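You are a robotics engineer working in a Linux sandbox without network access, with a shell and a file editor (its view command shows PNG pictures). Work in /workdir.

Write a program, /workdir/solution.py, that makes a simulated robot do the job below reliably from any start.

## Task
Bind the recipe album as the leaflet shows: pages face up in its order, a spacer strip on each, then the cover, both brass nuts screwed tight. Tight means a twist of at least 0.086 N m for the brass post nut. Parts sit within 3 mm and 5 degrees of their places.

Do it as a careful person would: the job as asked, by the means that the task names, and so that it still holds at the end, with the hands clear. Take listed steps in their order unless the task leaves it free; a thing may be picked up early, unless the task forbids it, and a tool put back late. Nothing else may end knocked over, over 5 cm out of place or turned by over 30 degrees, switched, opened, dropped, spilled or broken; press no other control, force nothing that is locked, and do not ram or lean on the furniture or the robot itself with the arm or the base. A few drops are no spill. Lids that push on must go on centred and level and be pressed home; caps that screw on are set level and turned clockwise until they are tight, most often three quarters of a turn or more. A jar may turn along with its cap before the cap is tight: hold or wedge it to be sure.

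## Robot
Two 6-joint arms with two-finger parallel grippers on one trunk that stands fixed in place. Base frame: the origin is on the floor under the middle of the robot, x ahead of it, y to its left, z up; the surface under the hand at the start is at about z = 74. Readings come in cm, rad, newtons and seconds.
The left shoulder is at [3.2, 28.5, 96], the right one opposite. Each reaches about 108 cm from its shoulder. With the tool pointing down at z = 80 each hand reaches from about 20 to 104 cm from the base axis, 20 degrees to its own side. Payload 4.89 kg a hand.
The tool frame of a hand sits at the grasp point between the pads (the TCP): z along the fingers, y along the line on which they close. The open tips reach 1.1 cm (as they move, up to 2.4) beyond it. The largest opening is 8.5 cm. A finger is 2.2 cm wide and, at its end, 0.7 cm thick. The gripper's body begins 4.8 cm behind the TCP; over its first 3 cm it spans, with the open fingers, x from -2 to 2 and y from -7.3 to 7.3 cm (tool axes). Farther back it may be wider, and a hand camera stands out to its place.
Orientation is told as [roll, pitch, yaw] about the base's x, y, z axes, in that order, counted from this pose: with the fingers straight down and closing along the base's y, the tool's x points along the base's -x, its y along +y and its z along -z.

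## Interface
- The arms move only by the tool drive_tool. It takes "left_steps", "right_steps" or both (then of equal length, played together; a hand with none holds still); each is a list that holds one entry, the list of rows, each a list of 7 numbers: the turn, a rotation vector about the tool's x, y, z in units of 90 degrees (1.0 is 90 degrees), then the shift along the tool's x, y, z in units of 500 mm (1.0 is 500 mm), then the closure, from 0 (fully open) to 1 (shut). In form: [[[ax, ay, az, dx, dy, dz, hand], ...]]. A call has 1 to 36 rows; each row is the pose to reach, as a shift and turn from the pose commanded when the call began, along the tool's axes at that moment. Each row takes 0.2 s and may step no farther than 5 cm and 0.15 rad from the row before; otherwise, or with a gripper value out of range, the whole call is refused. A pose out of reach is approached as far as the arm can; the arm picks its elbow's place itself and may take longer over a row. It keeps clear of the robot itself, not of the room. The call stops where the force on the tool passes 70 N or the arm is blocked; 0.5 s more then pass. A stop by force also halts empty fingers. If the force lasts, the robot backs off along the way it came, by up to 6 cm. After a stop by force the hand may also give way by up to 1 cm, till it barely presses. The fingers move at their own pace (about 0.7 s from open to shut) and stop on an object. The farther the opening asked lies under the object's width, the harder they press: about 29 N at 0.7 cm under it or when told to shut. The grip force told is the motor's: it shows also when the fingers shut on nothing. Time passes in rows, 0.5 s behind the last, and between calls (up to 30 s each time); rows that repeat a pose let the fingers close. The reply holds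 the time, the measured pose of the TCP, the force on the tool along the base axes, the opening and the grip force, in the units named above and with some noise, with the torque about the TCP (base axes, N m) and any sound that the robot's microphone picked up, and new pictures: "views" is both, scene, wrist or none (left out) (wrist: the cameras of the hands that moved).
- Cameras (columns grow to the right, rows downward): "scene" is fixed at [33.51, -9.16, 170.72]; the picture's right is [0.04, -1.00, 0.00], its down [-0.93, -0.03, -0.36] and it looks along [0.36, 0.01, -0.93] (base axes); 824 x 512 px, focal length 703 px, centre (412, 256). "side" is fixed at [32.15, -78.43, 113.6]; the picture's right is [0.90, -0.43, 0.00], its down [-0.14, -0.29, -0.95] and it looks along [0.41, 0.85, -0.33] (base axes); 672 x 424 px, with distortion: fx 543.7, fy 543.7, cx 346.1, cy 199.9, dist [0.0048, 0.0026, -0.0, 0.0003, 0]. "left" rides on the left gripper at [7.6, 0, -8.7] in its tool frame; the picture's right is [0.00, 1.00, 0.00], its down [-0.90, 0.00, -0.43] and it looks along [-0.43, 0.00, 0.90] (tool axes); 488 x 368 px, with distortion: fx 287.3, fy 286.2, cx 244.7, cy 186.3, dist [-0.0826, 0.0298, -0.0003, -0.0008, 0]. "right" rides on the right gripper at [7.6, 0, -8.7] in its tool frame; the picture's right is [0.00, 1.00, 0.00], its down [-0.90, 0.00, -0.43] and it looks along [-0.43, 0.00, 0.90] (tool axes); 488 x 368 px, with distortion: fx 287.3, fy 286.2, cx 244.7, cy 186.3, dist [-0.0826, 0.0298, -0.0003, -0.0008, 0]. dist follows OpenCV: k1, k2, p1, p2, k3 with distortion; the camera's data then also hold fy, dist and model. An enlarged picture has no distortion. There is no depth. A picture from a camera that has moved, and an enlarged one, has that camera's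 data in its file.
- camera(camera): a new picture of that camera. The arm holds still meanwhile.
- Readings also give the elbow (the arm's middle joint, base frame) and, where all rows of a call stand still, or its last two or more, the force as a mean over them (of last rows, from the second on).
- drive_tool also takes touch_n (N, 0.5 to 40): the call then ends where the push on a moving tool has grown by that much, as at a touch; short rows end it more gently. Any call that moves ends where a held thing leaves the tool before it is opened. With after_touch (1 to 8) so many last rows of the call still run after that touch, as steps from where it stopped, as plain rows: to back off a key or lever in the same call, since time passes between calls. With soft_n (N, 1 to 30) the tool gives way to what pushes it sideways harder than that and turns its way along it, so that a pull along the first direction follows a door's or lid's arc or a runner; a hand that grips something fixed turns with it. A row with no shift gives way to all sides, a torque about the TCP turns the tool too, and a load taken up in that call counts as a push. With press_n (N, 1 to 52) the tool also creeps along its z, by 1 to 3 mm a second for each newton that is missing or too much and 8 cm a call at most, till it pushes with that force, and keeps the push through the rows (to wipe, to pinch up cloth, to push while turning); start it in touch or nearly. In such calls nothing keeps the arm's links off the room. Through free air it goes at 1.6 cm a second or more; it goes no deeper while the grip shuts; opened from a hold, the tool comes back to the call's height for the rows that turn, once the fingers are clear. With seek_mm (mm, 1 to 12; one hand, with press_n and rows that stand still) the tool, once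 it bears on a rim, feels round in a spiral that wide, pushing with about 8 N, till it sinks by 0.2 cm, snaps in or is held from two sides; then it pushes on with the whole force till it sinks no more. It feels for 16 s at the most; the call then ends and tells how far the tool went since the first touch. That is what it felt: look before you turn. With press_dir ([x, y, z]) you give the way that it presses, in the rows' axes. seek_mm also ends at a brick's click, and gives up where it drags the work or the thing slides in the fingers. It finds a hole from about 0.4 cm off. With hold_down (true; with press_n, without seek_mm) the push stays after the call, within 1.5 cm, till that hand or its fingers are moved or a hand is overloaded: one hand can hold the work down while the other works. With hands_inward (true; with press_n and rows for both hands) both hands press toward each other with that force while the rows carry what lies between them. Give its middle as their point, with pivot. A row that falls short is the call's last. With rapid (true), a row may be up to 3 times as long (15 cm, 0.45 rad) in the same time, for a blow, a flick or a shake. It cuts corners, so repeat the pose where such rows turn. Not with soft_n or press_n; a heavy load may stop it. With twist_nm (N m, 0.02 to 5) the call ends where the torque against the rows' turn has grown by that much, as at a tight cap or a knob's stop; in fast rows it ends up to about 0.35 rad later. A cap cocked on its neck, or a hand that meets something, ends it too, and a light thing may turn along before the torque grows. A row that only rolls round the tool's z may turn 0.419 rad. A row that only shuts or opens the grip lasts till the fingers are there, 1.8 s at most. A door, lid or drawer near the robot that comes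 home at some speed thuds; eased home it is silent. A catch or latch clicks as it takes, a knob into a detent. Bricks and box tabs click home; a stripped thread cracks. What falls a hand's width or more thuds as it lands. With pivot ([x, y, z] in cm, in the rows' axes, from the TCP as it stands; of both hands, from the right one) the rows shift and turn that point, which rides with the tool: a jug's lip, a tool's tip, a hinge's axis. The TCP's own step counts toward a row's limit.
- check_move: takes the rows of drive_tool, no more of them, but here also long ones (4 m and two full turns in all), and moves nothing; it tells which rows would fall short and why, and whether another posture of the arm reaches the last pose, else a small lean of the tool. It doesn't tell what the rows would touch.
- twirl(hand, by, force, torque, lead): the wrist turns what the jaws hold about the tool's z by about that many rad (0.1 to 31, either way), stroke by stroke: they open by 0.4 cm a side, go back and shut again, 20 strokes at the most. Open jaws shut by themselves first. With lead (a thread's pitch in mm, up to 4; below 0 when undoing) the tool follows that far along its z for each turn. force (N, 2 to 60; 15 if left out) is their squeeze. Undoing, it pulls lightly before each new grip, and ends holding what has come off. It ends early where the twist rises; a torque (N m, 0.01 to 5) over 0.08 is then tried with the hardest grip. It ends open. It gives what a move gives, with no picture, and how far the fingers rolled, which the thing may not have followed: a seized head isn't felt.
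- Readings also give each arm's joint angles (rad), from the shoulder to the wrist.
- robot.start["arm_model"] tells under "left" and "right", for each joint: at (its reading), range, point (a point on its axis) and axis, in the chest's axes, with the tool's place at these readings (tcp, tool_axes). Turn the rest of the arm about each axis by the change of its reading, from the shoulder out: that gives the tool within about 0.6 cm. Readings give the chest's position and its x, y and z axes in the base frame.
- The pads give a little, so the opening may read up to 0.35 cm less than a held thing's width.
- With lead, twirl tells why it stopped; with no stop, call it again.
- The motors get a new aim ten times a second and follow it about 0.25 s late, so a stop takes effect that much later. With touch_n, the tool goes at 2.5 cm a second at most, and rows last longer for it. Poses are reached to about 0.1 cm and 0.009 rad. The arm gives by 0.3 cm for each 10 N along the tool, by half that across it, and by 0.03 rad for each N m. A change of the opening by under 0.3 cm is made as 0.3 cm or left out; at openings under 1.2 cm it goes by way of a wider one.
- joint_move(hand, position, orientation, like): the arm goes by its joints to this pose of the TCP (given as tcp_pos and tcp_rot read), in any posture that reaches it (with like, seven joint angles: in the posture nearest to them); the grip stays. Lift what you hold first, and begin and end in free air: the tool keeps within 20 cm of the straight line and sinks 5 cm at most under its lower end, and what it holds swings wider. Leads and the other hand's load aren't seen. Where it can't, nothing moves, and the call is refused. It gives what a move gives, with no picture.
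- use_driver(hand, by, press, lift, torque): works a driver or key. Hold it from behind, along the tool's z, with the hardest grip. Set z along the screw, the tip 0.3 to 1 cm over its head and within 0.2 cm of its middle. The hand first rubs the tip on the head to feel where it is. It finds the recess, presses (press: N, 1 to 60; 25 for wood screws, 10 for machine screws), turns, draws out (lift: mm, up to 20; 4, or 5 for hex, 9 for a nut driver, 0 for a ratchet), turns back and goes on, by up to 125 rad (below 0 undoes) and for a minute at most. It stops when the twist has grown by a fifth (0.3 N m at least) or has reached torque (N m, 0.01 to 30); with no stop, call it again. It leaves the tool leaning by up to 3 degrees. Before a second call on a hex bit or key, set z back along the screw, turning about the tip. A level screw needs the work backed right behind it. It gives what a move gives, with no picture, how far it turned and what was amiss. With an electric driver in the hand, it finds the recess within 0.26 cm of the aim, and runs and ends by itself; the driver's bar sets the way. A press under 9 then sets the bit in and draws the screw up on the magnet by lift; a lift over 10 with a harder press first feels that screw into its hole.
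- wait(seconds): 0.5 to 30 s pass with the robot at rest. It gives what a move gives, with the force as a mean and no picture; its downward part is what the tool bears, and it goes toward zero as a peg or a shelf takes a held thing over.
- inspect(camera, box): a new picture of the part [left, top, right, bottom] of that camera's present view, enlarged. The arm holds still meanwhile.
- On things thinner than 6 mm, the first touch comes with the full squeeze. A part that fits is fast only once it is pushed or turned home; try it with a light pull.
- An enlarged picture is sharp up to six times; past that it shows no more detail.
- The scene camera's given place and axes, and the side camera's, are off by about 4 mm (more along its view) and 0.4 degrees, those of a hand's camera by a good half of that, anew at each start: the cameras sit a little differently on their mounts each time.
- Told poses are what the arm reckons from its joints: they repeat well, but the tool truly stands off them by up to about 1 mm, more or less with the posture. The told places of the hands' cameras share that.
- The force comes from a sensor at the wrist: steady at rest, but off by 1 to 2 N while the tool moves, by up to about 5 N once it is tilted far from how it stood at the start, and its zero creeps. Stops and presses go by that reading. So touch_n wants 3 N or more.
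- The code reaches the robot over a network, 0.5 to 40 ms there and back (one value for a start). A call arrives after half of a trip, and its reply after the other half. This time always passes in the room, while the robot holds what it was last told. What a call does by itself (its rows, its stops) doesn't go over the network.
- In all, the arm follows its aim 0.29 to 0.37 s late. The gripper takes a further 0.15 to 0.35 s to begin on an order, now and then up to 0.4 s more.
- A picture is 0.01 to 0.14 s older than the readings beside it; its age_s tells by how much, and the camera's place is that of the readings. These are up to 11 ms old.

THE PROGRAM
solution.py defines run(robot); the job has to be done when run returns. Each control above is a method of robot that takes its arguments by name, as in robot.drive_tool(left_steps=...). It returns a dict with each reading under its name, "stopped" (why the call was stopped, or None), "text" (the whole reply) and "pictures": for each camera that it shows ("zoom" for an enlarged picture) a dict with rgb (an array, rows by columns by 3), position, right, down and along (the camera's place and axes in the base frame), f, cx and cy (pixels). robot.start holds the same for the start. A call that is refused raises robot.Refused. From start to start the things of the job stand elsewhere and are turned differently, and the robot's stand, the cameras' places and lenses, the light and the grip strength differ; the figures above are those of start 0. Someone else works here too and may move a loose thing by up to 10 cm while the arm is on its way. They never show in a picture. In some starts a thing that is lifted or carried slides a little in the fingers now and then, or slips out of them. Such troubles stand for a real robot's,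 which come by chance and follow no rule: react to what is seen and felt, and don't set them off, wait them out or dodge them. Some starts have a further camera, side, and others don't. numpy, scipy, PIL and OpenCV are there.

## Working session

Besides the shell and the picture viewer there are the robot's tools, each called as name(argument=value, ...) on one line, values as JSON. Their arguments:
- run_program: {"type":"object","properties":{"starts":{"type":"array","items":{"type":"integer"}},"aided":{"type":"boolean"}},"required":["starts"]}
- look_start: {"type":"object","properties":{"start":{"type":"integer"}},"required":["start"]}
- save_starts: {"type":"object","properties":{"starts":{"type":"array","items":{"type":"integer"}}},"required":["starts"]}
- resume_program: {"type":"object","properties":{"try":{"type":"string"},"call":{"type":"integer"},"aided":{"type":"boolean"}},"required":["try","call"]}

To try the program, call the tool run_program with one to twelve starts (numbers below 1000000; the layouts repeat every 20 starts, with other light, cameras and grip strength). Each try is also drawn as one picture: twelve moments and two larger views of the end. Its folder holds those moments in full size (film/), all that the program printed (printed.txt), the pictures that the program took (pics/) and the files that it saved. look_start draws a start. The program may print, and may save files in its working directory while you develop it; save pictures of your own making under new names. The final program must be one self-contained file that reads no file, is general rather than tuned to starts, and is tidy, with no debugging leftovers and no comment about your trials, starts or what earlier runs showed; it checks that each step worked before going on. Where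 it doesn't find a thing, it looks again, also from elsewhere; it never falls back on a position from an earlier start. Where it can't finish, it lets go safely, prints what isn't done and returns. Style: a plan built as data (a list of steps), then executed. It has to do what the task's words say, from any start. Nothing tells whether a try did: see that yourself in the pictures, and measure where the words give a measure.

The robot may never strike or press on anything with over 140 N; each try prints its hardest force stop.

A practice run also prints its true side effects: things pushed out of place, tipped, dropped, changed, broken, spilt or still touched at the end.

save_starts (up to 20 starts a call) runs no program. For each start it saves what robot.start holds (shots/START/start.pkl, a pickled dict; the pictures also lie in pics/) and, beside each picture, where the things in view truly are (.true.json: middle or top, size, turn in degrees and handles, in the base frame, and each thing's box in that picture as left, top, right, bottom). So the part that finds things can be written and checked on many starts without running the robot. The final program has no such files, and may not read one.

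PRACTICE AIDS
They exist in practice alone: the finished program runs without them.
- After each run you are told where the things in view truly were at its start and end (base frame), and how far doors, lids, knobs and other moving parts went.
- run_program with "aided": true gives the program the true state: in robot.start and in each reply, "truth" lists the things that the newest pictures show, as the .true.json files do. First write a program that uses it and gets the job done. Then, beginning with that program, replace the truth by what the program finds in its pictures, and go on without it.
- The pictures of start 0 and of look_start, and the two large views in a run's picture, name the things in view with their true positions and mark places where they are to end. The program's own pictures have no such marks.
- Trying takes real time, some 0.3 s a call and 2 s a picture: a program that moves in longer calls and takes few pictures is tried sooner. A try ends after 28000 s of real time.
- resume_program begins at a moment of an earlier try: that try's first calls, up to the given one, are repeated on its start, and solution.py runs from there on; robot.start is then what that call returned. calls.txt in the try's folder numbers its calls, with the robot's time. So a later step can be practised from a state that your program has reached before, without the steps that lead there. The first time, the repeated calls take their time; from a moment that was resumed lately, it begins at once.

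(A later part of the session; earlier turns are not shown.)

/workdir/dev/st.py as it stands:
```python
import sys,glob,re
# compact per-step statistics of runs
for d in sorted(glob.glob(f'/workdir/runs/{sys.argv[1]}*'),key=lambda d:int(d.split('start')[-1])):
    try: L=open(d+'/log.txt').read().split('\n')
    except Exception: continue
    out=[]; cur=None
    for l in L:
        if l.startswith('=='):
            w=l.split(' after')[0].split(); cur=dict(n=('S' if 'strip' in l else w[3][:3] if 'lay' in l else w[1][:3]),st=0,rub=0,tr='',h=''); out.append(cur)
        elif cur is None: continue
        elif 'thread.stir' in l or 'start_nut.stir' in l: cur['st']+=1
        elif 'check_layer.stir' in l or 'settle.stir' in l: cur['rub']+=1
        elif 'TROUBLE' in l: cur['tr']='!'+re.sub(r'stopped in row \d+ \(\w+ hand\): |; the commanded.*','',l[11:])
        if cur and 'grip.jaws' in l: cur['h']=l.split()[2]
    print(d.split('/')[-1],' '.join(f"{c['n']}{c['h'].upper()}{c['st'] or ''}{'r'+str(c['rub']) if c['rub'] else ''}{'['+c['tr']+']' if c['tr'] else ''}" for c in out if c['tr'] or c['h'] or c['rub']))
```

run_program(starts=[86,92,95,97,98,102,54,65], aided=true)

```text
start 86: the program ran to its end; ended at 1704 s after 1057 calls; force stops 0; side effects: none; picture: runs/030_start86/film.png
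truly, at the start (base frame, cm): red recipe page middle [72.7, 24.0, 76.1], turned -90.0 degrees; spacer strip middle [55.5, 1.0, 76.0], turned -90.0 degrees; yellow recipe page middle [72.7, -22.0, 76.1], turned -90.0 degrees; spacer strip middle [51.0, 1.0, 76.0], turned -90.0 degrees; teal recipe page middle [53.3, 24.0, 76.1], turned -90.0 degrees; spacer strip middle [55.5, -22.0, 76.0], turned -90.0 degrees; pink recipe page middle [63.0, 24.0, 76.1], turned -90.0 degrees; spacer strip middle [51.0, -22.0, 76.0], turned -90.0 degrees; album title cover middle [63.5, -22.0, 76.0], turned -90.0 degrees; brass post nut middle [69.2, 2.7, 75.6], turned 91.0 degrees; brass post nut middle [75.3, -5.6, 75.6], turned 87.0 degrees; album back cover middle [64.0, 1.0, 77.9], turned -90.0 degrees; grey project board middle [63.0, 1.0, 75.5], turned -90.0 degrees; album leaflet middle [90.6, -0.8, 87.3], turned -87.0 degrees
truly, at the end (base frame, cm): red recipe page middle [64.0, 1.0, 76.8], turned -91.0 degrees; spacer strip middle [66.0, 1.0, 76.9], turned -91.0 degrees; yellow recipe page middle [64.0, 1.1, 77.3], turned -91.0 degrees; spacer strip middle [66.0, 1.0, 77.4], turned -91.0 degrees; teal recipe page middle [64.0, 1.0, 77.8], turned -91.0 degrees; spacer strip middle [66.0, 1.0, 77.9], turned -91.0 degrees; pink recipe page middle [64.1, 1.1, 78.3], turned -91.0 degrees; spacer strip middle [66.0, 1.1, 78.4], turned -91.0 degrees; album title cover middle [64.1, 1.1, 78.6], turned -91.0 degrees; brass post nut middle [65.9, -4.0, 79.3], turned -151.0 degrees; brass post nut middle [66.1, 6.0, 79.3], turned -123.0 degrees
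The album is bound: red, yellow, teal, pink, the cover, both nuts tigh
clock 1703.7 real 2426 calls 1058

start 92: the program ran to its end; ended at 1042 s after 703 calls; force stops 0; side effects: none; picture: runs/030_start92/film.png
truly, at the start (base frame, cm): red recipe page middle [82.7, 24.0, 76.1], turned -90.0 degrees; spacer strip middle [65.5, 1.0, 76.0], turned -90.0 degrees; yellow recipe page middle [82.7, -22.0, 76.1], turned -90.0 degrees; spacer strip middle [61.0, 1.0, 76.0], turned -90.0 degrees; teal recipe page middle [63.3, 24.0, 76.1], turned -90.0 degrees; spacer strip middle [65.5, -22.0, 76.0], turned -90.0 degrees; pink recipe page middle [73.0, 24.0, 76.1], turned -90.0 degrees; spacer strip middle [61.0, -22.0, 76.0], turned -90.0 degrees; album title cover middle [73.5, -22.0, 76.0], turned -90.0 degrees; brass post nut middle [87.3, -11.0, 75.6], turned -58.0 degrees; brass post nut middle [81.6, -7.8, 75.6], turned 78.0 degrees; album back cover middle [74.0, 1.0, 77.9], turned -90.0 degrees; grey project board middle [73.0, 1.0, 75.5], turned -90.0 degrees
truly, at the end (base frame, cm): red recipe page middle [74.1, 0.9, 76.8], turned -90.0 degrees; spacer strip middle [76.1, 0.8, 76.9], turned -90.0 degrees; yellow recipe page middle [74.1, 0.9, 77.3], turned -90.0 degrees; spacer strip middle [76.1, 0.9, 77.4], turned -90.0 degrees; teal recipe page middle [74.1, 0.9, 77.8], turned -90.0 degrees; spacer strip middle [75.2, 0.5, 78.4], turned -90.0 degrees; pink recipe page middle [73.9, 13.0, 78.1], turned -90.0 degrees; spacer strip middle [76.1, 0.8, 77.9], turned -90.0 degrees; album title cover middle [73.7, -22.1, 76.0], turned -90.0 degrees; brass post nut middle [87.5, -11.1, 75.6], turned -58.0 degrees;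 brass post nut middle [81.8, -7.9, 75.6], turned 78.0 degrees; album back cover middle [74.1, 0.8, 77.9], turned -90.0 degrees; grey project board middle [73.2, 0.9, 75.5], turned -90.0 degrees; album leaflet middle [100.4, 0.6, 87.3], turned -88.0 degrees
ve(poses[i:i + ROWS_PER_CALL], **options)
               ~~~~~~~~~~^^^
clock 1041.7 real 1831 calls 704

start 95: the program ran to its end; ended at 1524 s after 997 calls; force stops 0; side effects: none; picture: runs/030_start95/film.png
truly, at the start (base frame, cm): red recipe page middle [72.7, 24.0, 76.1], turned -90.0 degrees; spacer strip middle [55.5, 1.0, 76.0], turned -90.0 degrees; yellow recipe page middle [72.7, -22.0, 76.1], turned -90.0 degrees; spacer strip middle [51.0, 1.0, 76.0], turned -90.0 degrees; teal recipe page middle [53.3, 24.0, 76.1], turned -90.0 degrees; spacer strip middle [55.5, -22.0, 76.0], turned -90.0 degrees; pink recipe page middle [63.0, 24.0, 76.1], turned -90.0 degrees; spacer strip middle [51.0, -22.0, 76.0], turned -90.0 degrees; album title cover middle [63.5, -22.0, 76.0], turned -90.0 degrees; brass post nut middle [79.6, 13.5, 74.8], turned -99.0 degrees; brass post nut middle [69.6, 2.8, 75.6], turned -6.0 degrees; album back cover middle [64.0, 1.0, 77.9], turned -90.0 degrees; album leaflet middle [91.9, -7.8, 87.3], turned -92.0 degrees; grey project board middle [63.0, 1.0, 75.5], turned -90.0 degrees
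truly, at the end (base frame, cm): red recipe page middle [64.1, 0.9, 76.8], turned -90.0 degrees; spacer strip middle [66.1, 0.9, 76.9], turned -90.0 degrees; yellow recipe page middle [64.0, 0.9, 77.3], turned -90.0 degrees; spacer strip middle [66.0, 0.9, 77.4], turned -90.0 degrees; teal recipe page middle [64.0, 0.9, 77.8], turned -90.0 degrees; spacer strip middle [66.1, 1.0, 77.9], turned -89.0 degrees; pink recipe page middle [64.0, 0.9, 78.3], turned -90.0 degrees; spacer strip middle [66.1, 1.0, 78.4], turned -90.0 degrees; album title cover middle [64.1, 1.0, 78.7], turned -90.0 degrees; brass post nut middle [66.1, 5.9, 79.3], turned 3.0 degrees; brass post nut middle [66.1, -4.1, 79.3], turned 63.0 degrees
The album is bound: red, yellow, teal, pink, the cover, both nuts tigh
clock 1524.1 real 2103 calls 998

start 97: the program ran to its end; ended at 1449 s after 952 calls; force stops 0; side effects: none; picture: runs/030_start97/film.png
truly, at the start (base frame, cm): red recipe page middle [77.7, 29.0, 76.1], turned -90.0 degrees; spacer strip middle [60.5, 6.0, 76.0], turned -90.0 degrees; yellow recipe page middle [77.7, -17.0, 76.1], turned -90.0 degrees; spacer strip middle [56.0, 6.0, 76.0], turned -90.0 degrees; teal recipe page middle [58.3, 29.0, 76.1], turned -90.0 degrees; spacer strip middle [60.5, -17.0, 76.0], turned -90.0 degrees; pink recipe page middle [68.0, 29.0, 76.1], turned -90.0 degrees; spacer strip middle [56.0, -17.0, 76.0], turned -90.0 degrees; album title cover middle [68.5, -17.0, 76.0], turned -90.0 degrees; brass post nut middle [84.5, -3.2, 74.5], turned -48.0 degrees; brass post nut middle [80.4, -7.1, 75.6], turned -37.0 degrees; album back cover middle [69.0, 6.0, 77.9], turned -90.0 degrees; grey project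 board middle [68.0, 6.0, 75.5], turned -90.0 degrees; album leaflet middle [97.0, 6.0, 87.3], turned -90.0 degrees
truly, at the end (base frame, cm): red recipe page middle [69.1, 5.9, 76.8], turned -90.0 degrees; spacer strip middle [71.1, 5.9, 76.9], turned -90.0 degrees; yellow recipe page middle [69.2, 5.9, 77.3], turned -90.0 degrees; spacer strip middle [71.1, 5.9, 77.4], turned -89.0 degrees; teal recipe page middle [69.2, 5.9, 77.8], turned -90.0 degrees; spacer strip middle [71.1, 5.9, 77.9], turned -89.0 degrees; pink recipe page middle [69.1, 5.9, 78.3], turned -89.0 degrees; spacer strip middle [71.1, 5.9, 78.4], turned -90.0 degrees; album title cover middle [69.1, 6.0, 78.7], turned -90.0 degrees; brass post nut middle [71.1, 11.0, 79.3], turned 108.0 degrees; brass post nut middle [71.1, 1.0, 79.3], turned 34.0 degrees
The album is bound: red, yellow, teal, pink, the cover, both nuts tigh
clock 1448.6 real 2069 calls 953

start 98: the program ran to its end; ended at 643 s after 428 calls; force stops 0; side effects: none; picture: runs/030_start98/film.png
truly, at the start (base frame, cm): red recipe page middle [82.7, 19.0, 76.1], turned -90.0 degrees; spacer strip middle [65.5, -4.0, 76.0], turned -90.0 degrees; yellow recipe page middle [82.7, -27.0, 76.1], turned -90.0 degrees; spacer strip middle [61.0, -4.0, 76.0], turned -90.0 degrees; teal recipe page middle [63.3, 19.0, 76.1], turned -90.0 degrees; spacer strip middle [65.5, -27.0, 76.0], turned -90.0 degrees; pink recipe page middle [73.0, 19.0, 76.1], turned -90.0 degrees; spacer strip middle [61.0, -27.0, 76.0], turned -90.0 degrees; album title cover middle [73.5, -27.0, 76.0], turned -90.0 degrees; brass post nut middle [90.9, 13.0, 74.8], turned -10.0 degrees; brass post nut middle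 [87.8, -9.9, 75.6], turned -172.0 degrees; album back cover middle [74.0, -4.0, 77.9], turned -90.0 degrees; grey project board middle [73.0, -4.0, 75.5], turned -90.0 degrees
truly, at the end (base frame, cm): red recipe page middle [75.3, -3.9, 76.8], turned -90.0 degrees; spacer strip middle [77.3, -3.9, 76.9], turned -90.0 degrees; yellow recipe page middle [75.2, -3.9, 77.3], turned -90.0 degrees; spacer strip middle [76.3, -4.5, 77.6], turned -90.0 degrees; teal recipe page middle [64.3, 19.1, 76.1], turned -90.0 degrees; spacer strip middle [66.8, -26.9, 76.0], turned -90.0 degrees; pink recipe page middle [74.0, 19.1, 76.1], turned -90.0 degrees; spacer strip middle [62.3, -26.9, 76.0], turned -90.0 degrees; album title cover middle [74.8, -26.9, 76.0], turned -90.0 degrees; brass post nut middle [90.9, 13.0, 74.8], turned -10.0 degrees; brass post nut middle [89.0, -9.7, 75.6], turned -172.0 degrees
Not done: lay a strip on the yellow page; seat the strip on the yellow
clock 642.5 real 740 calls 429

start 102: the program ran to its end; ended at 1488 s after 974 calls; force stops 0; side effects: none; picture: runs/030_start102/film.png
truly, at the start (base frame, cm): red recipe page middle [72.7, 14.0, 76.1], turned -90.0 degrees; spacer strip middle [55.5, -9.0, 76.0], turned -90.0 degrees; yellow recipe page middle [72.7, -32.0, 76.1], turned -90.0 degrees; spacer strip middle [51.0, -9.0, 76.0], turned -90.0 degrees; teal recipe page middle [53.3, 14.0, 76.1], turned -90.0 degrees; spacer strip middle [55.5, -32.0, 76.0], turned -90.0 degrees; pink recipe page middle [63.0, 14.0, 76.1], turned -90.0 degrees; spacer strip middle [51.0, -32.0, 76.0], turned -90.0 degrees; album title cover middle [63.5, -32.0, 76.0], turned -90.0 degrees; brass post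 nut middle [71.3, 2.0, 75.6], turned -8.0 degrees; brass post nut middle [80.6, 1.7, 74.5], turned -114.0 degrees; album back cover middle [64.0, -9.0, 77.9], turned -90.0 degrees; grey project board middle [63.0, -9.0, 75.5], turned -90.0 degrees
truly, at the end (base frame, cm): red recipe page middle [64.0, -9.0, 76.8], turned -90.0 degrees; spacer strip middle [66.0, -9.0, 76.9], turned -90.0 degrees; yellow recipe page middle [64.1, -8.9, 77.3], turned -90.0 degrees; spacer strip middle [66.1, -8.9, 77.4], turned -90.0 degrees; teal recipe page middle [64.1, -9.0, 77.8], turned -90.0 degrees; spacer strip middle [66.1, -9.0, 77.9], turned -89.0 degrees; pink recipe page middle [64.1, -9.0, 78.3], turned -90.0 degrees; spacer strip middle [66.1, -8.9, 78.4], turned -90.0 degrees; album title cover middle [64.1, -9.0, 78.6], turned -90.0 degrees; brass post nut middle [66.1, -14.0, 79.3], turned 60.0 degrees; brass post nut middle [66.1, -4.0, 79.3], turned 180.0 degrees
The album is bound: red, yellow, teal, pink, the cover, both nuts tigh
clock 1487.5 real 2037 calls 975

start 54: the program ran to its end; ended at 503 s after 333 calls; force stops 0; side effects: none; picture: runs/030_start54/film.png
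truly, at the start (base frame, cm): red recipe page middle [77.7, 24.0, 76.1], turned -90.0 degrees; spacer strip middle [60.5, 1.0, 76.0], turned -90.0 degrees; yellow recipe page middle [77.7, -22.0, 76.1], turned -90.0 degrees; spacer strip middle [56.0, 1.0, 76.0], turned -90.0 degrees; teal recipe page middle [58.3, 24.0, 76.1], turned -90.0 degrees; spacer strip middle [60.5, -22.0, 76.0], turned -90.0 degrees; pink recipe page middle [68.0, 24.0, 76.1], turned -90.0 degrees; spacer strip middle [56.0, -22.0, 76.0], turned -90.0 degrees; album title cover middle [68.5, -22.0, 76.0], turned -90.0 degrees; brass post nut middle [71.9, 12.0, 75.6], turned 50.0 degrees; brass post nut middle [75.4, -0.8, 75.6], turned -80.0 degrees; album back cover middle [69.0, 1.0, 77.9], turned -90.0 degrees; grey project board middle [68.0, 1.0, 75.5], turned -90.0 degrees
truly, at the end (base frame, cm): red recipe page middle [68.9, 0.9, 76.8], turned -90.0 degrees; spacer strip middle [70.9, 0.9, 76.9], turned -90.0 degrees; yellow recipe page middle [77.7, -22.0, 76.1], turned -90.0 degrees; spacer strip middle [56.0, 1.0, 76.0], turned -90.0 degrees; teal recipe page middle [58.3, 24.0, 76.1], turned -90.0 degrees; spacer strip middle [60.5, -22.0, 76.0], turned -90.0 degrees; pink recipe page middle [68.0, 24.0, 76.1], turned -90.0 degrees; spacer strip middle [56.0, -22.0, 76.0], turned -90.0 degrees; album title cover middle [68.5, -22.0, 76.0], turned -90.0 degrees; brass post nut middle [71.8, 12.0, 75.6], turned 50.0 degrees; brass post nut middle [75.4, -0.8, 75.6], turned -80.0 degrees
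Not done: lay a strip on the red page; seat the strip on the red page;
clock 502.9 real 554 calls 334

start 65: the program ran to its end; ended at 1389 s after 921 calls; force stops 0; side effects: none; picture: runs/030_start65/film.png
truly, at the start (base frame, cm): red recipe page middle [72.7, 24.0, 76.1], turned -90.0 degrees; spacer strip middle [55.5, 1.0, 76.0], turned -90.0 degrees; yellow recipe page middle [72.7, -22.0, 76.1], turned -90.0 degrees; spacer strip middle [51.0, 1.0, 76.0], turned -90.0 degrees; teal recipe page middle [53.3, 24.0, 76.1], turned -90.0 degrees; spacer strip middle [55.5, -22.0, 76.0], turned -90.0 degrees; pink recipe page middle [63.0, 24.0, 76.1], turned -90.0 degrees; spacer strip middle [51.0, -22.0, 76.0], turned -90.0 degrees; album title cover middle [63.5, -22.0, 76.0], turned -90.0 degrees; brass post nut middle [75.5, -6.8, 75.6], turned -91.0 degrees; brass post nut middle [79.7, 0.0, 74.5], turned -130.0 degrees; album back cover middle [64.0, 1.0, 77.9], turned -90.0 degrees; grey project board middle [63.0, 1.0, 75.5], turned -90.0 degrees
truly, at the end (base frame, cm): red recipe page middle [64.1, 0.9, 76.8], turned -90.0 degrees; spacer strip middle [66.1, 1.0, 76.9], turned -90.0 degrees; yellow recipe page middle [64.1, 1.0, 77.3], turned -90.0 degrees; spacer strip middle [66.1, 0.9, 77.4], turned -90.0 degrees; teal recipe page middle [64.1, 0.9, 77.8], turned -90.0 degrees; spacer strip middle [66.1, 0.9, 77.9], turned -90.0 degrees; pink recipe page middle [64.1, 0.9, 78.3], turned -90.0 degrees; spacer strip middle [66.1, 1.0, 78.4], turned -90.0 degrees; album title cover middle [64.1, 1.0, 78.7], turned -90.0 degrees; brass post nut middle [66.1, -4.1, 79.3], turned -14.0 degrees; brass post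 nut middle [66.1, 5.9, 79.3], turned 21.0 degrees
The album is bound: red, yellow, teal, pink, the cover, both nuts tigh
clock 1389.1 real 1894 calls 922
```

```bash
cd /workdir; cp -r src dev/src_030; cat dev/st.sh dev/tl.sh; tail -40 runs/030_start92/log.txt | cut -c1-260
```

```text
python3 /workdir/dev/st.py $1 | sed 's/the fingers met something on the way to the [a-z]*\( page\| strip\| cover\)\?/MET/g; s/the [a-z]* hand did not get a proper hold/NOHOLD/g; s/there was no room for the fingers beside the [a-z]* [a-z]*/SLID/g; s/\[!DROP\]/*/g; s/the [a-z]*\( [a-z]*\)\? is not where it was/NOTTHERE/g; s/the move was the held thing left the tool/LOST/g; s/the nut lies where the fingers can.t get at it/NOGRASP/g; s/the nut is not tight yet/LOOSE/g'
#!/bin/bash
# tl.sh RUN STEPPATTERN [grep]
sed -n "/== $2/,\$p" /workdir/runs/$1/log.txt | grep "${3:-^==\|TROUBLE\|take_sheet.feel\|push_along.[fm]\|grip.jaws\|locate_sheet}" | sed 's/ T\[[^]]*\]//; s/stopped in //; s/(\(left\|right\) hand): the force on the tool changed.*/touch/; s/, /,/g; s/ clock.*//' | cut -c1-150 | head -${4:-30}
  File "solution.py", line 1071, in examine_hold
    raise Trouble(f"the {kind.name} has slipped")
<run_path>.Trouble: the pink page has slipped

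During handling of the above exception, another exception occurred:

Traceback (most recent call last):
  File "solution.py", line 1502, in run
    try: dev_run(rec)
         ~~~~~~~^^^^^
  File "solution.py", line 1499, in dev_run
    def dev_run(robot): _run(robot)
                        ~~~~^^^^^^^
  File "solution.py", line 1425, in run
    undone = execute(binder, binding_plan(binder.order))
  File "solution.py", line 1496, in execute
    return _execute(binder, [logged(s) for s in dev_plan(plan)])
  File "solution.py", line 1414, in execute
    binder.let_go()
    ~~~~~~~~~~~~~^^
  File "solution.py", line 1357, in let_go
    hand.travel(at_height(pose, hand.album_z + CLEAR), 2.0)
    ~~~~~~~~~~~^^^^^^^^^^^^^^^^^^^^^^^^^^^^^^^^^^^^^^^^^^^^
  File "solution.py", line 673, in travel
    return any(self.drive(poses[i:i + ROWS_PER_CALL], **options)
  File "solution.py", line 673, in <genexpr>
    return any(self.drive(poses[i:i + ROWS_PER_CALL], **options)
               ~~~~~~~~~~^^^^^^^^^^^^^^^^^^^^^^^^^^^^^^^^^^^^^^^
  File "solution.py", line 1520, in drive
    raise Trouble('DROP')
<run_path>.Trouble: DROP

PRINT ve(poses[i:i + ROWS_PER_CALL], **options)
               ~~~~~~~~~~^^^^^^^^^^^^^^^^^^^^^^^^^^^^^^^^^^^^^^^
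  File "solution.py", line 1520, in drive
    raise Trouble('DROP')
<run_path>.Trouble: DROP

PRINT clock 1041.7 real 1831 calls 704
```

```bash
cd /workdir; grep -E "==|TROUBLE|DROPPED|locate_sheet" runs/030_start98/log.txt | tail -40 | cut -c1-200; echo; grep -E "==|TROUBLE|DROPPED|locate_sheet" runs/030_start54/log.txt | tail -40 | cut -c1-200
```

```text
== lay the yellow page after call 210 clock 319.7 real 331
    > locate_sheet [ 82.83 -27.08  76.  ] r[ 0.2  0.3 -0.1]
DROPPED at row 1 of 3
!! TROUBLE DROP
== lay the yellow page after call 234 clock 350.7 real 363
    > locate_sheet [73.92 -4.76 78.52] r[  0.3 -32.1   0.4]
    > locate_sheet [ 83.35 -27.02  76.05] r[-0.  -0.6 -0.3]
== seat the yellow page after call 279 clock 414.5 real 431
== lay a strip on the yellow page after call 285 clock 427.5 real 451
    > locate_sheet [61.13 -4.05 76.11] r[ 0.2 -0.3 -0.1]
DROPPED at row 1 of 4
!! TROUBLE DROP
== lay a strip on the yellow page after call 309 clock 458.9 real 482
    > locate_sheet [75.23 -4.85 77.61] r[ 0.3 22.1  0.2]
!! TROUBLE the right hand did not get a proper hold
== lay a strip on the yellow page after call 322 clock 479.5 real 510
    > locate_sheet [75.27 -4.87 77.67] r[ 0.8  1.3 -0.3]
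!! TROUBLE the right hand did not get a proper hold
== lay a strip on the yellow page after call 335 clock 499.9 real 542
    > locate_sheet [75.75 -4.84 77.61] r[ 0.9  1.3 -0.1]
!! TROUBLE the right hand did not get a proper hold
== lay a strip on the yellow page after call 348 clock 519.5 real 568
    > locate_sheet [75.74 -4.83 77.62] r[ 0.9  1.4 -0.1]
!! TROUBLE the right hand did not get a proper hold
== lay a strip on the yellow page after call 361 clock 539.3 real 594
    > locate_sheet [75.83 -4.81 77.71] r[ 0.9  1.2 -0.1]
!! TROUBLE the right hand did not get a proper hold
== lay a strip on the yellow page after call 374 clock 558.8 real 620
    > locate_sheet [75.9  -4.78 77.6 ] r[ 1.1  0.8 -0.1]
!! TROUBLE the right hand did not get a proper hold
== lay a strip on the yellow page after call 387 clock 578.4 real 648
    > locate_sheet [75.97 -4.76 77.65] r[ 0.8  1.3 -0.2]
!! TROUBLE the right hand did not get a proper hold
== lay a strip on the yellow page after call 400 clock 598.1 real 675
    > locate_sheet [76.   -4.73 77.66] r[ 1.5  1.  -0.1]
!! TROUBLE the right hand did not get a proper hold
== lay a strip on the yellow page after call 413 clock 618.5 real 706
    > locate_sheet [76.03 -4.77 77.65] r[ 1.   1.2 -0. ]
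!! TROUBLE the right hand did not get a proper hold
== take the hands clear after call 426 clock 637.6 real 735

!! TROUBLE DROP
== lay the red page after call 69 clock 105.6 real 100
    > locate_sheet [75.19 18.96 76.29] r[-4.1 -7.   0.7]
!! TROUBLE the move was stopped in row 2 (left hand): the held thing left the tool
== lay the red page after call 85 clock 128.3 real 119
    > locate_sheet [76.43 23.75 76.02] r[-0.4  0.4  6.4]
    > locate_sheet [77.81 23.72 76.08] r[ 0.   0.1 -0. ]
== seat the red page after call 136 clock 198.0 real 192
== lay a strip on the red page after call 157 clock 241.5 real 247
    > locate_sheet [60.46  0.96 76.18] r[ 0.1 -0.1  0. ]
DROPPED at row 2 of 4
!! TROUBLE DROP
== lay a strip on the red page after call 181 clock 271.2 real 274
    > locate_sheet [70.99  0.83 77.24] r[-1.7  0.2 -0.1]
!! TROUBLE the left hand did not get a proper hold
== lay a strip on the red page after call 195 clock 291.2 real 296
    > locate_sheet [70.88  0.84 77.31] r[-1.3  0.4  0.6]
!! TROUBLE the left hand did not get a proper hold
== lay a strip on the red page after call 209 clock 314.3 real 327
    > locate_sheet [70.86  0.85 77.27] r[-2.   0.4  0.2]
!! TROUBLE the left hand did not get a proper hold
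== lay a strip on the red page after call 223 clock 336.8 real 356
    > locate_sheet [70.98  0.91 77.13] r[ 0.8  0.3 -0.1]
!! TROUBLE the left hand did not get a proper hold
== lay a strip on the red page after call 237 clock 358.2 real 386
    > locate_sheet [71.04  0.9  77.12] r[ 0.3  0.4 -0. ]
!! TROUBLE the left hand did not get a proper hold
== lay a strip on the red page after call 256 clock 386.9 real 428
    > locate_sheet [70.84  0.89 77.13] r[0.6 0.5 0.5]
!! TROUBLE the left hand did not get a proper hold
== lay a strip on the red page after call 275 clock 415.0 real 464
    > locate_sheet [70.78  0.88 77.13] r[0.3 0.6 0. ]
!! TROUBLE the left hand did not get a proper hold
== lay a strip on the red page after call 289 clock 436.9 real 493
    > locate_sheet [70.86  0.88 77.03] r[0.1 0.5 0.2]
!! TROUBLE there was no room for the fingers beside the spacer strip
== lay a strip on the red page after call 311 clock 468.7 real 524
    > locate_sheet [70.83  0.88 77.09] r[0.2 0.4 0.2]
!! TROUBLE there was no room for the fingers beside the spacer strip
== take the hands clear after call 332 clock 499.3 real 552
```

```bash
cd /workdir; sed -n '/== lay a strip on the yellow page after call 309/,/after call 361/p' runs/030_start98/log.txt | sed 's/ T\[[^]]*\]//' | cut -c1-220; grep -n "fit_album\|feel_height" runs/030_start98/log.txt | cut -c1-140 | head -20
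```

```text
== lay a strip on the yellow page after call 309 clock 458.9 real 482
  #310 459.9 r rise.move p[76.05, -3.92, 83.42] r[0.0, 0.012, 1.574] F[0.5, -0.5, 0.1] op 1.48 
  #311 463.6 r park.move p[44.96, -45.89, 98.02] r[-0.002, 0.004, 1.574] F[0.6, -0.4, 0.3] op 8.53 
  #312 camera scene overview
    > overview [73.52 -4.24 75.03] r[0. 0. 0.]
  #313 467.6 r examine_sheet.move p[68.94, -5.14, 84.1] r[0.004, 0.004, 1.574] F[0.9, -0.5, 0.1] op 8.53 
  #314 camera right examine_sheet
  #315 468.8 r examine_sheet.move p[75.94, -5.15, 84.1] r[0.004, 0.004, 1.574] F[0.1, -0.4, 0.4] op 8.53 
  #316 camera right examine_sheet
    > fit_sheet spacer strip zs1.0 [75.22 -7.69 77.79] r[-0.2  0.2  0.1] guess [75.12 -6.14 76.13] r[0. 0. 0.] share 0.52
    > fit_sheet spacer strip zs1.0 [75.2  -4.89 77.6 ] r[ 1.1  1.  -0.1] guess [75.12 -4.94 77.63] r[0. 0. 0.] share 0.79
    > fit_sheet spacer strip zs1.0 [75.29 -5.08 79.01] r[12.6  0.1 -0.9] guess [75.32 -4.94 79.63] r[0. 0. 0.] share 0.45
    > fit_sheet spacer strip zs1.0 [75.2  -4.89 77.46] r[-3.2  0.5  0.2] guess [75.12 -4.95 76.09] r[-11.5   0.    0. ] share 0.58
    > fit_sheet spacer strip zs1.0 [75.2  -4.89 77.59] r[ 1.2  1.  -0.1] guess [75.12 -4.95 76.17] r[11.5  0.   0. ] share 0.77
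    > fit_sheet spacer strip zs1.0 [75.17 -7.94 77.56] r[  3.5 -22.1  -0.9] guess [75.18 -5.94 75.82] r[  0.  -22.9   0. ] share 0.44
    > fit_sheet spacer strip zs1.0 [75.24 -7.54 77.6 ] r[-0.3 21.9  0. ] guess [75.18 -6.54 76.44] r[ 0.  22.9  0. ] share 0.64
    > fit_sheet spacer strip zs1.0 [75.22 -7.76 77.81] r[0.3 0.1 0.1] guess [75.32 -6.12 77.83] r[-11.5   0.    0. ] share 0.62
    > fit_sheet spacer strip zs1.0 [75.21 -4.89 77.78] r[-0.4  0.2  0.1] guess [75.32 -5.14 79.63] r[-11.5   0.    0. ] share 0.79
    > fit_sheet spacer strip zs1.0 [75.2  -4.89 77.6 ] r[ 1.2  1.  -0. ] guess [75.12 -4.95 77.67] r[11.5  0.   0. ] share 0.80
    > fit_sheet spacer strip zs1.0 [75.23 -5.29 79.21] r[19.5 -0.1 -0.1] guess [75.32 -5.14 79.63] r[11.5  0.   0. ] share 0.44
    > fit_sheet spacer strip zs1.0 [75.16 -4.86 77.58] r[  2.  -21.9  -0.6] guess [75.18 -4.94 77.32] r[  0.  -22.9   0. ] share 0.63
    > fit_sheet spacer strip zs1.0 [75.18 -4.87 77.93] r[ -0.2 -22.5   0.1] guess [75.37 -4.94 79.4 ] r[  0.  -22.9   0. ] share 0.72
    > fit_sheet spacer strip zs1.0 [75.15 -4.9  77.25] r[ -6.3 -21.7   1.6] guess [75.2  -4.95 75.78] r[-12.2 -22.4   2.1] share 0.57
    > fit_sheet spacer strip zs1.0 [75.15 -4.85 77.45] r[  1.5 -21.5  -0.4] guess [75.17 -4.95 75.86] r[ 12.5 -22.2  -3.6] share 0.64
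    > fit_sheet spacer strip zs1.0 [75.23 -4.85 77.61] r[ 0.3 22.1  0.2] guess [75.18 -4.94 77.94] r[ 0.  22.9  0. ] share 0.96
    > locate_sheet [75.23 -4.85 77.61] r[ 0.3 22.1  0.2]
  #317 471.8 r approach.jaws p[75.93, -5.15, 84.12] r[0.002, 0.004, 1.574] F[0.3, -0.4, 0.3] op 2.35 
  #318 473.1 r approach.move p[75.82, -4.85, 84.15] r[0.162, 0.003, 1.576] F[1.4, -0.9, 0.2] op 2.35 
  #319 474.3 r approach.move p[75.83, -4.85, 81.1] r[0.162, 0.003, 1.576] F[1.1, -0.6, 0.4] op 2.35 
  #320 476.3 r approach.feel p[75.6, -4.86, 79.76] r[0.159, 0.003, 1.576] F[2.3, -0.8, 3.3] op 2.41 
  #321 478.0 r grip.jaws p[75.32, -4.82, 80.27] r[0.168, 0.004, 1.572] F[-7.8, -2.9, 14.2] op 0.35 
!! TROUBLE the right hand did not get a proper hold
PRINT Trying to lay a strip on the yellow page: the right hand did not get a proper hold.
  #322 479.5 r release.jaws p[75.4, -4.8, 80.19] r[0.17, 0.004, 1.572] F[0.7, -0.4, 0.0] op 1.19 
== lay a strip on the yellow page after call 322 clock 479.5 real 510
  #323 480.8 r rise.move p[75.55, -4.86, 82.93] r[0.161, 0.003, 1.573] F[0.5, -0.7, -0.1] op 1.19 
  #324 484.4 r park.move p[44.88, -45.96, 97.87] r[-0.005, 0.0, 1.573] F[1.1, 0.0, 0.3] op 8.47 
  #325 camera scene overview
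    > overview [73.72 -4.24 75.03] r[0. 0. 0.]
  #326 488.4 r examine_sheet.move p[69.13, -4.81, 84.13] r[0.0, 0.002, 1.572] F[1.0, -0.6, 0.2] op 8.47 
  #327 camera right examine_sheet
  #328 489.7 r examine_sheet.move p[76.18, -4.89, 84.14] r[0.0, 0.002, 1.572] F[0.5, -0.5, 0.5] op 8.47 
  #329 camera right examine_sheet
    > fit_sheet spacer strip zs1.0 [75.27 -4.87 77.79] r[-0.3  0.6 -0.2] guess [75.12 -4.84 76.13] r[0. 0. 0.] share 0.79
    > fit_sheet spacer strip zs1.0 [75.27 -4.87 77.67] r[ 0.8  1.3 -0.3] guess [75.32 -4.84 77.63] r[0. 0. 0.] share 0.84
    > locate_sheet [75.27 -4.87 77.67] r[ 0.8  1.3 -0.3]
  #330 491.7 r approach.jaws p[76.18, -4.89, 84.15] r[-0.002, 0.002, 1.572] F[0.8, -0.7, 0.5] op 2.35 
  #331 492.9 r approach.move p[75.81, -2.48, 84.18] r[0.159, 0.002, 1.566] F[1.1, -0.8, 0.2] op 2.35 
  #332 494.1 r approach.move p[75.87, -2.48, 81.14] r[0.159, 0.002, 1.566] F[1.3, -1.0, 0.3] op 2.35 
  #333 496.2 r approach.feel p[75.66, -2.49, 79.75] r[0.157, 0.002, 1.566] F[1.8, -1.0, 3.2] op 2.41 
  #334 498.7 r grip.jaws p[75.62, -2.44, 80.18] r[0.159, 0.0, 1.567] F[1.1, -0.3, 2.5] op 0.61 STOP stopped in row 1 (right hand): the held thing left the tool; the commanded pose is now the measured one
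!! TROUBLE the right hand did not get a proper hold
PRINT Trying to lay a strip on the yellow page: the right hand did not get a proper hold.
  #335 499.9 r release.jaws p[75.64, -2.43, 80.07] r[0.159, 0.0, 1.569] F[1.0, 0.3, 0.1] op 1.51 
== lay a strip on the yellow page after call 335 clock 499.9 real 542
  #336 501.2 r rise.move p[75.66, -2.45, 83.42] r[0.159, 0.0, 1.567] F[1.5, -0.6, 0.0] op 1.51 
  #337 504.8 r park.move p[45.09, -46.07, 97.84] r[-0.002, -0.002, 1.574] F[1.0, -0.3, 0.2] op 8.47 
  #338 camera scene overview
    > overview [73.92 -4.24 75.03] r[0. 0. 0.]
  #339 508.9 r examine_sheet.move p[69.57, -4.77, 84.21] r[0.002, -0.003, 1.574] F[0.8, -0.5, 0.3] op 8.47 
  #340 camera right examine_sheet
  #341 510.2 r examine_sheet.move p[76.62, -4.84, 84.2] r[0.002, -0.003, 1.574] F[0.7, -0.5, 0.3] op 8.47 
  #342 camera right examine_sheet
    > fit_sheet spacer strip zs1.0 [75.75 -4.84 77.61] r[ 0.9  1.3 -0.1] guess [75.62 -4.84 76.13] r[0. 0. 0.] share 0.82
    > locate_sheet [75.75 -4.84 77.61] r[ 0.9  1.3 -0.1]
  #343 511.7 r approach.jaws p[76.61, -4.83, 84.21] r[0.002, -0.003, 1.574] F[0.2, -0.3, 0.5] op 2.41 
  #344 513.0 r approach.move p[76.27, -4.81, 84.21] r[0.16, -0.002, 1.574] F[1.3, -0.6, 0.5] op 2.41 
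  #345 514.2 r approach.move p[76.27, -4.81, 81.17] r[0.16, -0.002, 1.574] F[1.3, -0.6, 0.6] op 2.41 
  #346 516.2 r approach.feel p[76.05, -4.83, 79.76] r[0.16, -0.003, 1.574] F[0.4, -0.5, 3.6] op 2.35 
  #347 517.7 r grip.jaws p[75.82, -4.79, 80.3] r[0.166, -0.004, 1.573] F[-7.6, -2.0, 14.6] op 0.41 
!! TROUBLE the right hand did not get a proper hold
PRINT Trying to lay a strip on the yellow page: the right hand did not get a proper hold.
  #348 519.5 r release.jaws p[75.89, -4.81, 80.24] r[0.171, -0.002, 1.571] F[1.3, -1.0, 0.4] op 1.28 
== lay a strip on the yellow page after call 348 clock 519.5 real 568
  #349 520.8 r rise.move p[75.97, -4.83, 82.88] r[0.162, -0.002, 1.571] F[1.6, -0.7, 0.3] op 1.28 
  #350 524.4 r park.move p[45.06, -46.0, 97.71] r[-0.007, 0.002, 1.571] F[1.1, -0.4, 0.7] op 8.53 
  #351 camera scene overview
    > overview [73.92 -4.24 75.03] r[0. 0. 0.]
  #352 528.5 r examine_sheet.move p[69.68, -4.78, 84.4] r[-0.004, 0.002, 1.571] F[0.1, -0.3, 0.5] op 8.53 
  #353 camera right examine_sheet
  #354 529.8 r examine_sheet.move p[76.69, -4.82, 84.11] r[-0.002, 0.002, 1.571] F[0.1, -0.5, 0.4] op 8.53 
  #355 camera right examine_sheet
    > fit_sheet spacer strip zs1.0 [75.75 -7.42 77.7 ] r[-1.3  0.7 -0.1] guess [75.62 -6.24 76.13] r[0. 0. 0.] share 0.55
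    > fit_sheet spacer strip zs1.0 [75.74 -4.83 77.62] r[ 0.9  1.4 -0.1] guess [75.82 -4.84 77.63] r[0. 0. 0.] share 0.84
    > locate_sheet [75.74 -4.83 77.62] r[ 0.9  1.4 -0.1]
  #356 531.8 r approach.jaws p[76.69, -4.83, 84.14] r[-0.004, 0.002, 1.571] F[0.2, -0.2, 0.4] op 2.35 
  #357 533.0 r approach.move p[76.34, -2.42, 84.12] r[0.156, 0.002, 1.573] F[1.1, -0.9, 0.4] op 2.35 
  #358 534.2 r approach.move p[76.36, -2.42, 81.13] r[0.156, 0.002, 1.571] F[0.9, -0.8, 0.4] op 2.35 
  #359 536.3 r approach.feel p[76.17, -2.37, 79.73] r[0.156, 0.002, 1.571] F[0.7, -1.8, 3.0] op 2.35 
  #360 537.6 r grip.jaws p[75.92, -2.33, 80.25] r[0.16, 0.002, 1.571] F[-8.8, -2.6, 15.5] op 0.55 
!! TROUBLE the right hand did not get a proper hold
PRINT Trying to lay a strip on the yellow page: the right hand did not get a proper hold.
  #361 539.3 r release.jaws p[75.94, -2.32, 80.25] r[0.164, 0.002, 1.571] F[0.7, -0.2, 0.4] op 1.48 
== lay a strip on the yellow page after call 361 clock 539.3 real 594
24:  #20 26.5 l feel_height.jaws p[75.11, -4.27, 83.55] r[0.0, -0.004, -1.569] F[0.0, 0.2, -0.2] T[-0.03, 0.0, 0.0] op 0.0 
25:  #21 27.6 l feel_height.move p[75.21, -4.26, 82.31] r[0.0, -0.004, -1.569] F[-0.1, 0.5, 0.2] T[-0.07, -0.01, 0.02] op 0.0 
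26:  #22 32.1 l feel_height.feel p[75.18, -4.26, 78.95] r[0.0, -0.004, -1.569] F[0.1, 0.1, 0.9] T[-0.02, -0.02, 0.01] op 0.0 STOP stopped in
27:    > feel_height y 0 felt -0.01 expected 0.00
28:    > fit_album [74.02 -4.   76.53] r[ 0.   0.  -0.2] mount [-0.15 -0.32  0.08] r[-0.1 -0.  -0. ]
49:  #41 56.6 r feel_height.jaws p[75.41, -3.9, 83.56] r[-0.002, -0.009, 1.567] F[0.5, 0.0, 0.4] T[-0.03, 0.07, -0.02] op 0.0 
50:  #42 57.7 r feel_height.move p[75.3, -3.92, 82.29] r[0.0, 0.0, 1.567] F[0.2, 0.0, 0.6] T[-0.02, 0.04, -0.01] op 0.0 
51:  #43 62.1 r feel_height.feel p[75.33, -3.91, 78.89] r[-0.002, 0.0, 1.567] F[0.6, -0.2, 0.9] T[0.05, 0.06, 0.01] op 0.0 STOP stopped in r
52:    > feel_height y 0 felt -0.06 expected 0.00
53:    > fit_album [74.12 -4.04 76.47] r[ 0.   0.  -0.1] mount [ 0.08  0.   -0.35] r[0.1 0.2 0.1]
71:    > fit_album [74.05 -4.   76.53] r[ 0.   0.  -0.1] mount [-0.15 -0.32  0.08] r[-0.1 -0.  -0. ]
121:    > fit_album [74.03 -4.02 76.53] r[ 0.   0.  -0.2] mount [-0.15 -0.32  0.08] r[-0.1 -0.  -0. ]
149:  #116 173.6 l feel_height.jaws p[74.05, -4.02, 83.46] r[-0.006, 0.0, -1.576] F[0.3, 0.2, -0.5] T[-0.02, 0.04, 0.0] op 0.0 
150:  #117 174.7 l feel_height.move p[76.03, -7.31, 82.27] r[-0.006, 0.0, -1.576] F[-0.3, 0.6, 0.2] T[-0.08, -0.04, 0.01] op 0.0 
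151:  #118 178.7 l feel_height.feel p[76.04, -7.24, 79.32] r[-0.005, 0.0, -1.576] F[0.1, 0.9, 1.0] T[-0.12, 0.02, 0.01] op 0.0 STOP stopped 
152:    > feel_height y -3.2 felt 0.37 expected 0.20
162:  #128 197.0 l feel_height.jaws p[75.98, -9.07, 83.44] r[0.002, -0.001, -1.576] F[0.0, 0.3, -0.8] T[-0.04, 0.01, -0.01] op 0.0 
163:  #129 198.4 l feel_height.move p[76.02, -0.83, 82.27] r[0.002, -0.001, -1.576] F[0.1, -0.2, -0.4] T[0.03, 0.0, 0.01] op 0.0 
164:  #130 202.7 l feel_height.feel p[76.03, -0.88, 79.11] r[0.002, -0.001, -1.576] F[0.2, 0.4, 0.9] T[-0.03, 0.03, 0.02] op 0.0 STOP stoppe
165:    > feel_height y 3.2 felt 0.16 expected 0.20
```

```bash
cd /workdir; grep -E "==|TROUBLE|DROPPED|locate_sheet|fit_sheet.*zs0.1 " runs/030_start92/log.txt | tail -22 | cut -c1-200; sed -n '/== lay the pink page/,$p' runs/030_start92/log.txt | sed 's/ T\[[^]]*\]//' | cut -c1-200 | head -80
```

```text
== lay a strip on the teal page after call 510 clock 732.2 real 896
    > locate_sheet [ 61.37 -21.97  76.12] r[ 0.2 -0.4 -0.2]
    > fit_sheet spacer strip zs0.1 [73.5  -1.93 81.04] r[-0.1  0.  -0.4] guess [73.31 -1.95 81.03] r[-0.   0.  -0.1] share 0.90
!! TROUBLE the spacer strip did not go over the posts
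== lay a strip on the teal page after call 545 clock 788.5 real 1112
    > locate_sheet [ 61.48 -21.9   76.15] r[ 0.1 -0.5 -0.5]
    > fit_sheet spacer strip zs0.1 [73.36 -1.98 80.93] r[-0.1 -0.  -0.7] guess [73.31 -1.97 80.9 ] r[ 0.1 -0.  -0.5] share 0.91
!! TROUBLE the spacer strip did not go over the posts
== lay a strip on the teal page after call 580 clock 844.3 real 1280
    > locate_sheet [ 61.74 -22.08  76.18] r[-0.2 -0.4 -0.5]
    > fit_sheet spacer strip zs0.1 [73.4  -1.99 80.84] r[-0.5 -0.   0.3] guess [73.22 -2.01 80.81] r[-0.2 -0.   0. ] share 0.94
== seat the strip on the teal page after call 621 clock 904.5 real 1473
!! TROUBLE the spacer strip does not go down
== seat the strip on the teal page after call 645 clock 956.3 real 1673
== lay the pink page after call 659 clock 983.9 real 1768
    > locate_sheet [73.18 24.01 76.05] r[ 0.3 -0.2 -0.1]
!! TROUBLE the move was stopped in row 5 (left hand): the held thing left the tool
== lay the pink page after call 679 clock 1010.3 real 1797
    > locate_sheet [74.46 23.95 75.99] r[0.2 0.3 1.3]
    > fit_sheet pink page zs0.1 [73.04  3.83 80.89] r[-0.1 -0.2  0.3] guess [73.01  3.86 80.83] r[-0.3 -0.3  0. ] share 0.50
!! TROUBLE the pink page has slipped
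DROPPED at row 4 of 12
== lay the pink page after call 659 clock 983.9 real 1768
  #660 985.1 r rise.move p[76.44, 4.11, 83.51] r[-0.002, 0.0, 1.567] F[-0.1, 0.8, -0.2] op 0.0 
  #661 989.1 r park.move p[44.96, -45.95, 98.11] r[-0.002, 0.0, 1.569] F[-0.2, 1.0, 0.1] op 8.51 
  #662 camera scene overview
    > overview [73.3   1.07 75.08] r[0. 0. 0.]
  #663 994.8 l sight_posts.move p[74.31, 1.13, 83.61] r[0.002, -0.003, -1.572] F[-0.1, 0.3, 0.7] op 8.51 
  #664 995.9 l sight_posts.move p[74.33, 1.12, 81.72] r[0.002, -0.003, -1.572] F[0.1, -0.2, 0.5] op 8.51 
  #665 camera left post_sightings
  #666 inspect left post_sightings
  #667 inspect left post_sightings
    > fit_album [74.11  0.86 76.44] r[ 0.   0.  -0.1] mount [ 0.03 -0.01  0.2 ] r[-0.   0.1  0. ]
  #668 997.1 l rise.move p[74.31, 1.12, 83.55] r[0.002, -0.003, -1.572] F[0.2, 0.2, 0.1] op 8.51 
  #669 999.4 l examine_sheet.move p[66.36, 23.95, 84.12] r[0.003, -0.005, -1.572] F[0.3, -0.4, 0.3] op 8.51 
  #670 camera left examine_sheet
  #671 1000.6 l examine_sheet.move p[73.39, 23.97, 84.16] r[0.002, -0.003, -1.572] F[-0.1, 0.5, 0.8] op 8.51 
  #672 camera left examine_sheet
    > fit_sheet pink page zs1.0 [73.18 24.01 76.05] r[ 0.3 -0.2 -0.1] guess [73.1  24.07 76.18] r[0. 0. 0.] share 0.95
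    > locate_sheet [73.18 24.01 76.05] r[ 0.3 -0.2 -0.1]
    > fit_sheet pink page zs0.02 [73.18 24.03 75.99] r[ 0.  -0.  -0.1] guess [73.18 24.01 76.  ] r[ 0.   0.  -0.1] share 1.00
  #673 1001.9 l approach.jaws p[73.39, 23.96, 84.18] r[0.002, -0.003, -1.572] F[-0.1, 0.3, 0.4] op 6.44 
  #674 1002.9 l approach.move p[73.2, 24.0, 84.15] r[0.002, -0.003, -1.572] F[0.3, 0.2, 0.5] op 6.44 
  #675 1004.3 l approach.move p[73.19, 23.98, 79.02] r[0.002, -0.003, -1.572] F[0.7, 0.0, 1.0] op 6.44 
  #676 1006.1 l approach.feel p[73.22, 24.0, 77.52] r[0.002, -0.003, -1.572] F[0.1, 0.2, 0.7] op 6.44 
  #677 1008.1 l grip.jaws p[73.22, 23.99, 77.53] r[0.002, -0.003, -1.572] F[0.1, 0.2, 0.8] op 5.4 
  #678 1009.3 l rise.move p[73.18, 24.06, 82.4] r[0.003, -0.003, -1.572] F[-0.4, -0.1, 0.1] op 4.28 STOP stopped in row 5 (left hand): the held thing left the tool; the commanded pose is now the measu
!! TROUBLE the move was stopped in row 5 (left hand): the held thing left the tool
PRINT Trying to lay the pink page: the move was stopped in row 5 (left hand): the held thing left the tool.
  #679 1010.3 l release.jaws p[73.17, 24.06, 82.4] r[0.003, -0.003, -1.572] F[-0.4, -0.2, 0.1] op 5.15 
== lay the pink page after call 679 clock 1010.3 real 1797
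  #680 1011.3 l rise.move p[73.21, 24.09, 83.47] r[0.003, -0.003, -1.572] F[0.2, 0.0, 0.1] op 5.15 
  #681 1014.1 l park.move p[44.94, 46.09, 97.75] r[0.005, -0.005, -1.572] F[0.2, 0.1, 0.5] op 8.51 
  #682 camera scene overview
    > overview [73.3   1.07 75.08] r[0. 0. 0.]
  #683 1019.9 l sight_posts.move p[74.29, 1.04, 83.76] r[0.003, -0.003, -1.572] F[0.0, -0.2, 0.3] op 8.51 
  #684 1020.9 l sight_posts.move p[74.33, 0.95, 81.66] r[0.003, -0.003, -1.572] F[-0.1, 0.2, 0.6] op 8.51 
  #685 camera left post_sightings
  #686 inspect left post_sightings
  #687 inspect left post_sightings
    > fit_album [74.11  0.88 76.44] r[ 0.   0.  -0.1] mount [ 0.03 -0.01  0.2 ] r[-0.   0.1  0. ]
  #688 1022.0 l rise.move p[74.33, 0.98, 83.47] r[0.003, -0.003, -1.572] F[0.1, -0.1, 0.4] op 8.51 
  #689 1024.0 l examine_sheet.move p[67.52, 23.54, 84.01] r[0.005, -0.009, -1.52] F[0.3, -0.6, 0.1] op 8.51 
  #690 camera left examine_sheet
  #691 1025.2 l examine_sheet.move p[74.55, 23.86, 84.17] r[0.003, -0.007, -1.52] F[-0.1, 0.1, -0.2] op 8.51 
  #692 camera left examine_sheet
    > fit_sheet pink page zs1.0 [74.46 23.95 75.99] r[0.2 0.3 1.3] guess [74.49 24.07 76.18] r[0.  0.  1.5] share 0.96
    > locate_sheet [74.46 23.95 75.99] r[0.2 0.3 1.3]
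    > fit_sheet pink page zs0.02 [74.46 23.97 76.  ] r[0.  0.  1.4] guess [74.46 23.95 76.  ] r[0.  0.  1.3] share 1.00
  #693 1026.5 l approach.jaws p[74.54, 23.85, 84.17] r[0.005, 0.002, -1.52] F[0.0, 0.0, -0.1] op 6.44 
  #694 1027.7 l approach.move p[74.62, 18.32, 84.21] r[0.006, 0.002, -1.548] F[0.0, 0.3, 0.6] op 6.44 
  #695 1029.1 l approach.move p[74.64, 18.35, 79.1] r[0.006, 0.0, -1.548] F[0.4, 0.3, 0.6] op 6.44 
  #696 1030.9 l approach.feel p[74.62, 18.36, 77.54] r[0.006, 0.0, -1.548] F[0.2, -0.4, 0.9] op 6.44 
  #697 1032.9 l grip.jaws p[74.62, 18.36, 77.55] r[0.006, 0.0, -1.548] F[0.3, -0.5, 1.1] op 5.4 
  #698 1034.5 l rise.move p[74.64, 18.36, 82.43] r[0.006, 0.0, -1.548] F[0.0, -0.4, -0.1] op 5.4 
  #699 1036.5 l examine_hold.move p[73.03, -1.74, 82.41] r[0.012, -0.005, -1.571] F[0.2, 0.0, -0.2] op 5.4 
  #700 camera left examine_hold
    > fit_sheet pink page zs0.1 [73.04  3.83 80.89] r[-0.1 -0.2  0.3] guess [73.01  3.86 80.83] r[-0.3 -0.3  0. ] share 0.50
!! TROUBLE the pink page has slipped
PRINT Trying to lay the pink page: the pink page has slipped.
  #701 1037.5 l execute.let_go p[73.05, -1.76, 83.45] r[0.012, -0.005, -1.571] F[0.3, -0.4, -0.4] op 5.4 
  #702 1040.5 l execute.let_go p[74.6, 18.39, 83.42] r[0.003, 0.002, -1.548] F[0.4, -0.7, 0.3] op 6.72 
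  #703 1041.7 l execute.let_go p[74.6, 18.36, 83.42] r[0.003, 0.002, -1.548] F[0.3, -0.8, 0.3] op 4.51 
DROPPED at row 4 of 12
Traceback (most recent call last):
  File "solution.py", line 1410, in execute
    step.action(binder, *step.arguments)
    ~~~~~~~~~~~^^^^^^^^^^^^^^^^^^^^^^^^^
  File "solution.py", line 1493, in action
    try: return step.action(b, *a)
                ~~~~~~~~~~~^^^^^^^
  File "solution.py", line 1528, in action
    return step.action(b, *a)
           ~~~~~~~~~~~^^^^^^^
  File "solution.py", line 970, in lay
    self.thread(hand, kind, self.examine_hold(hand, kind, held))
                            ~~~~~~~~~~~~~~~~~^^^^^^^^^^^^^^^^^^
  File "solution.py", line 1071, in examine_hold
    raise Trouble(f"the {kind.name} has slipped")
<run_path>.Trouble: the pink page has slipped

During handling of the above exception, another exception occurred:
```

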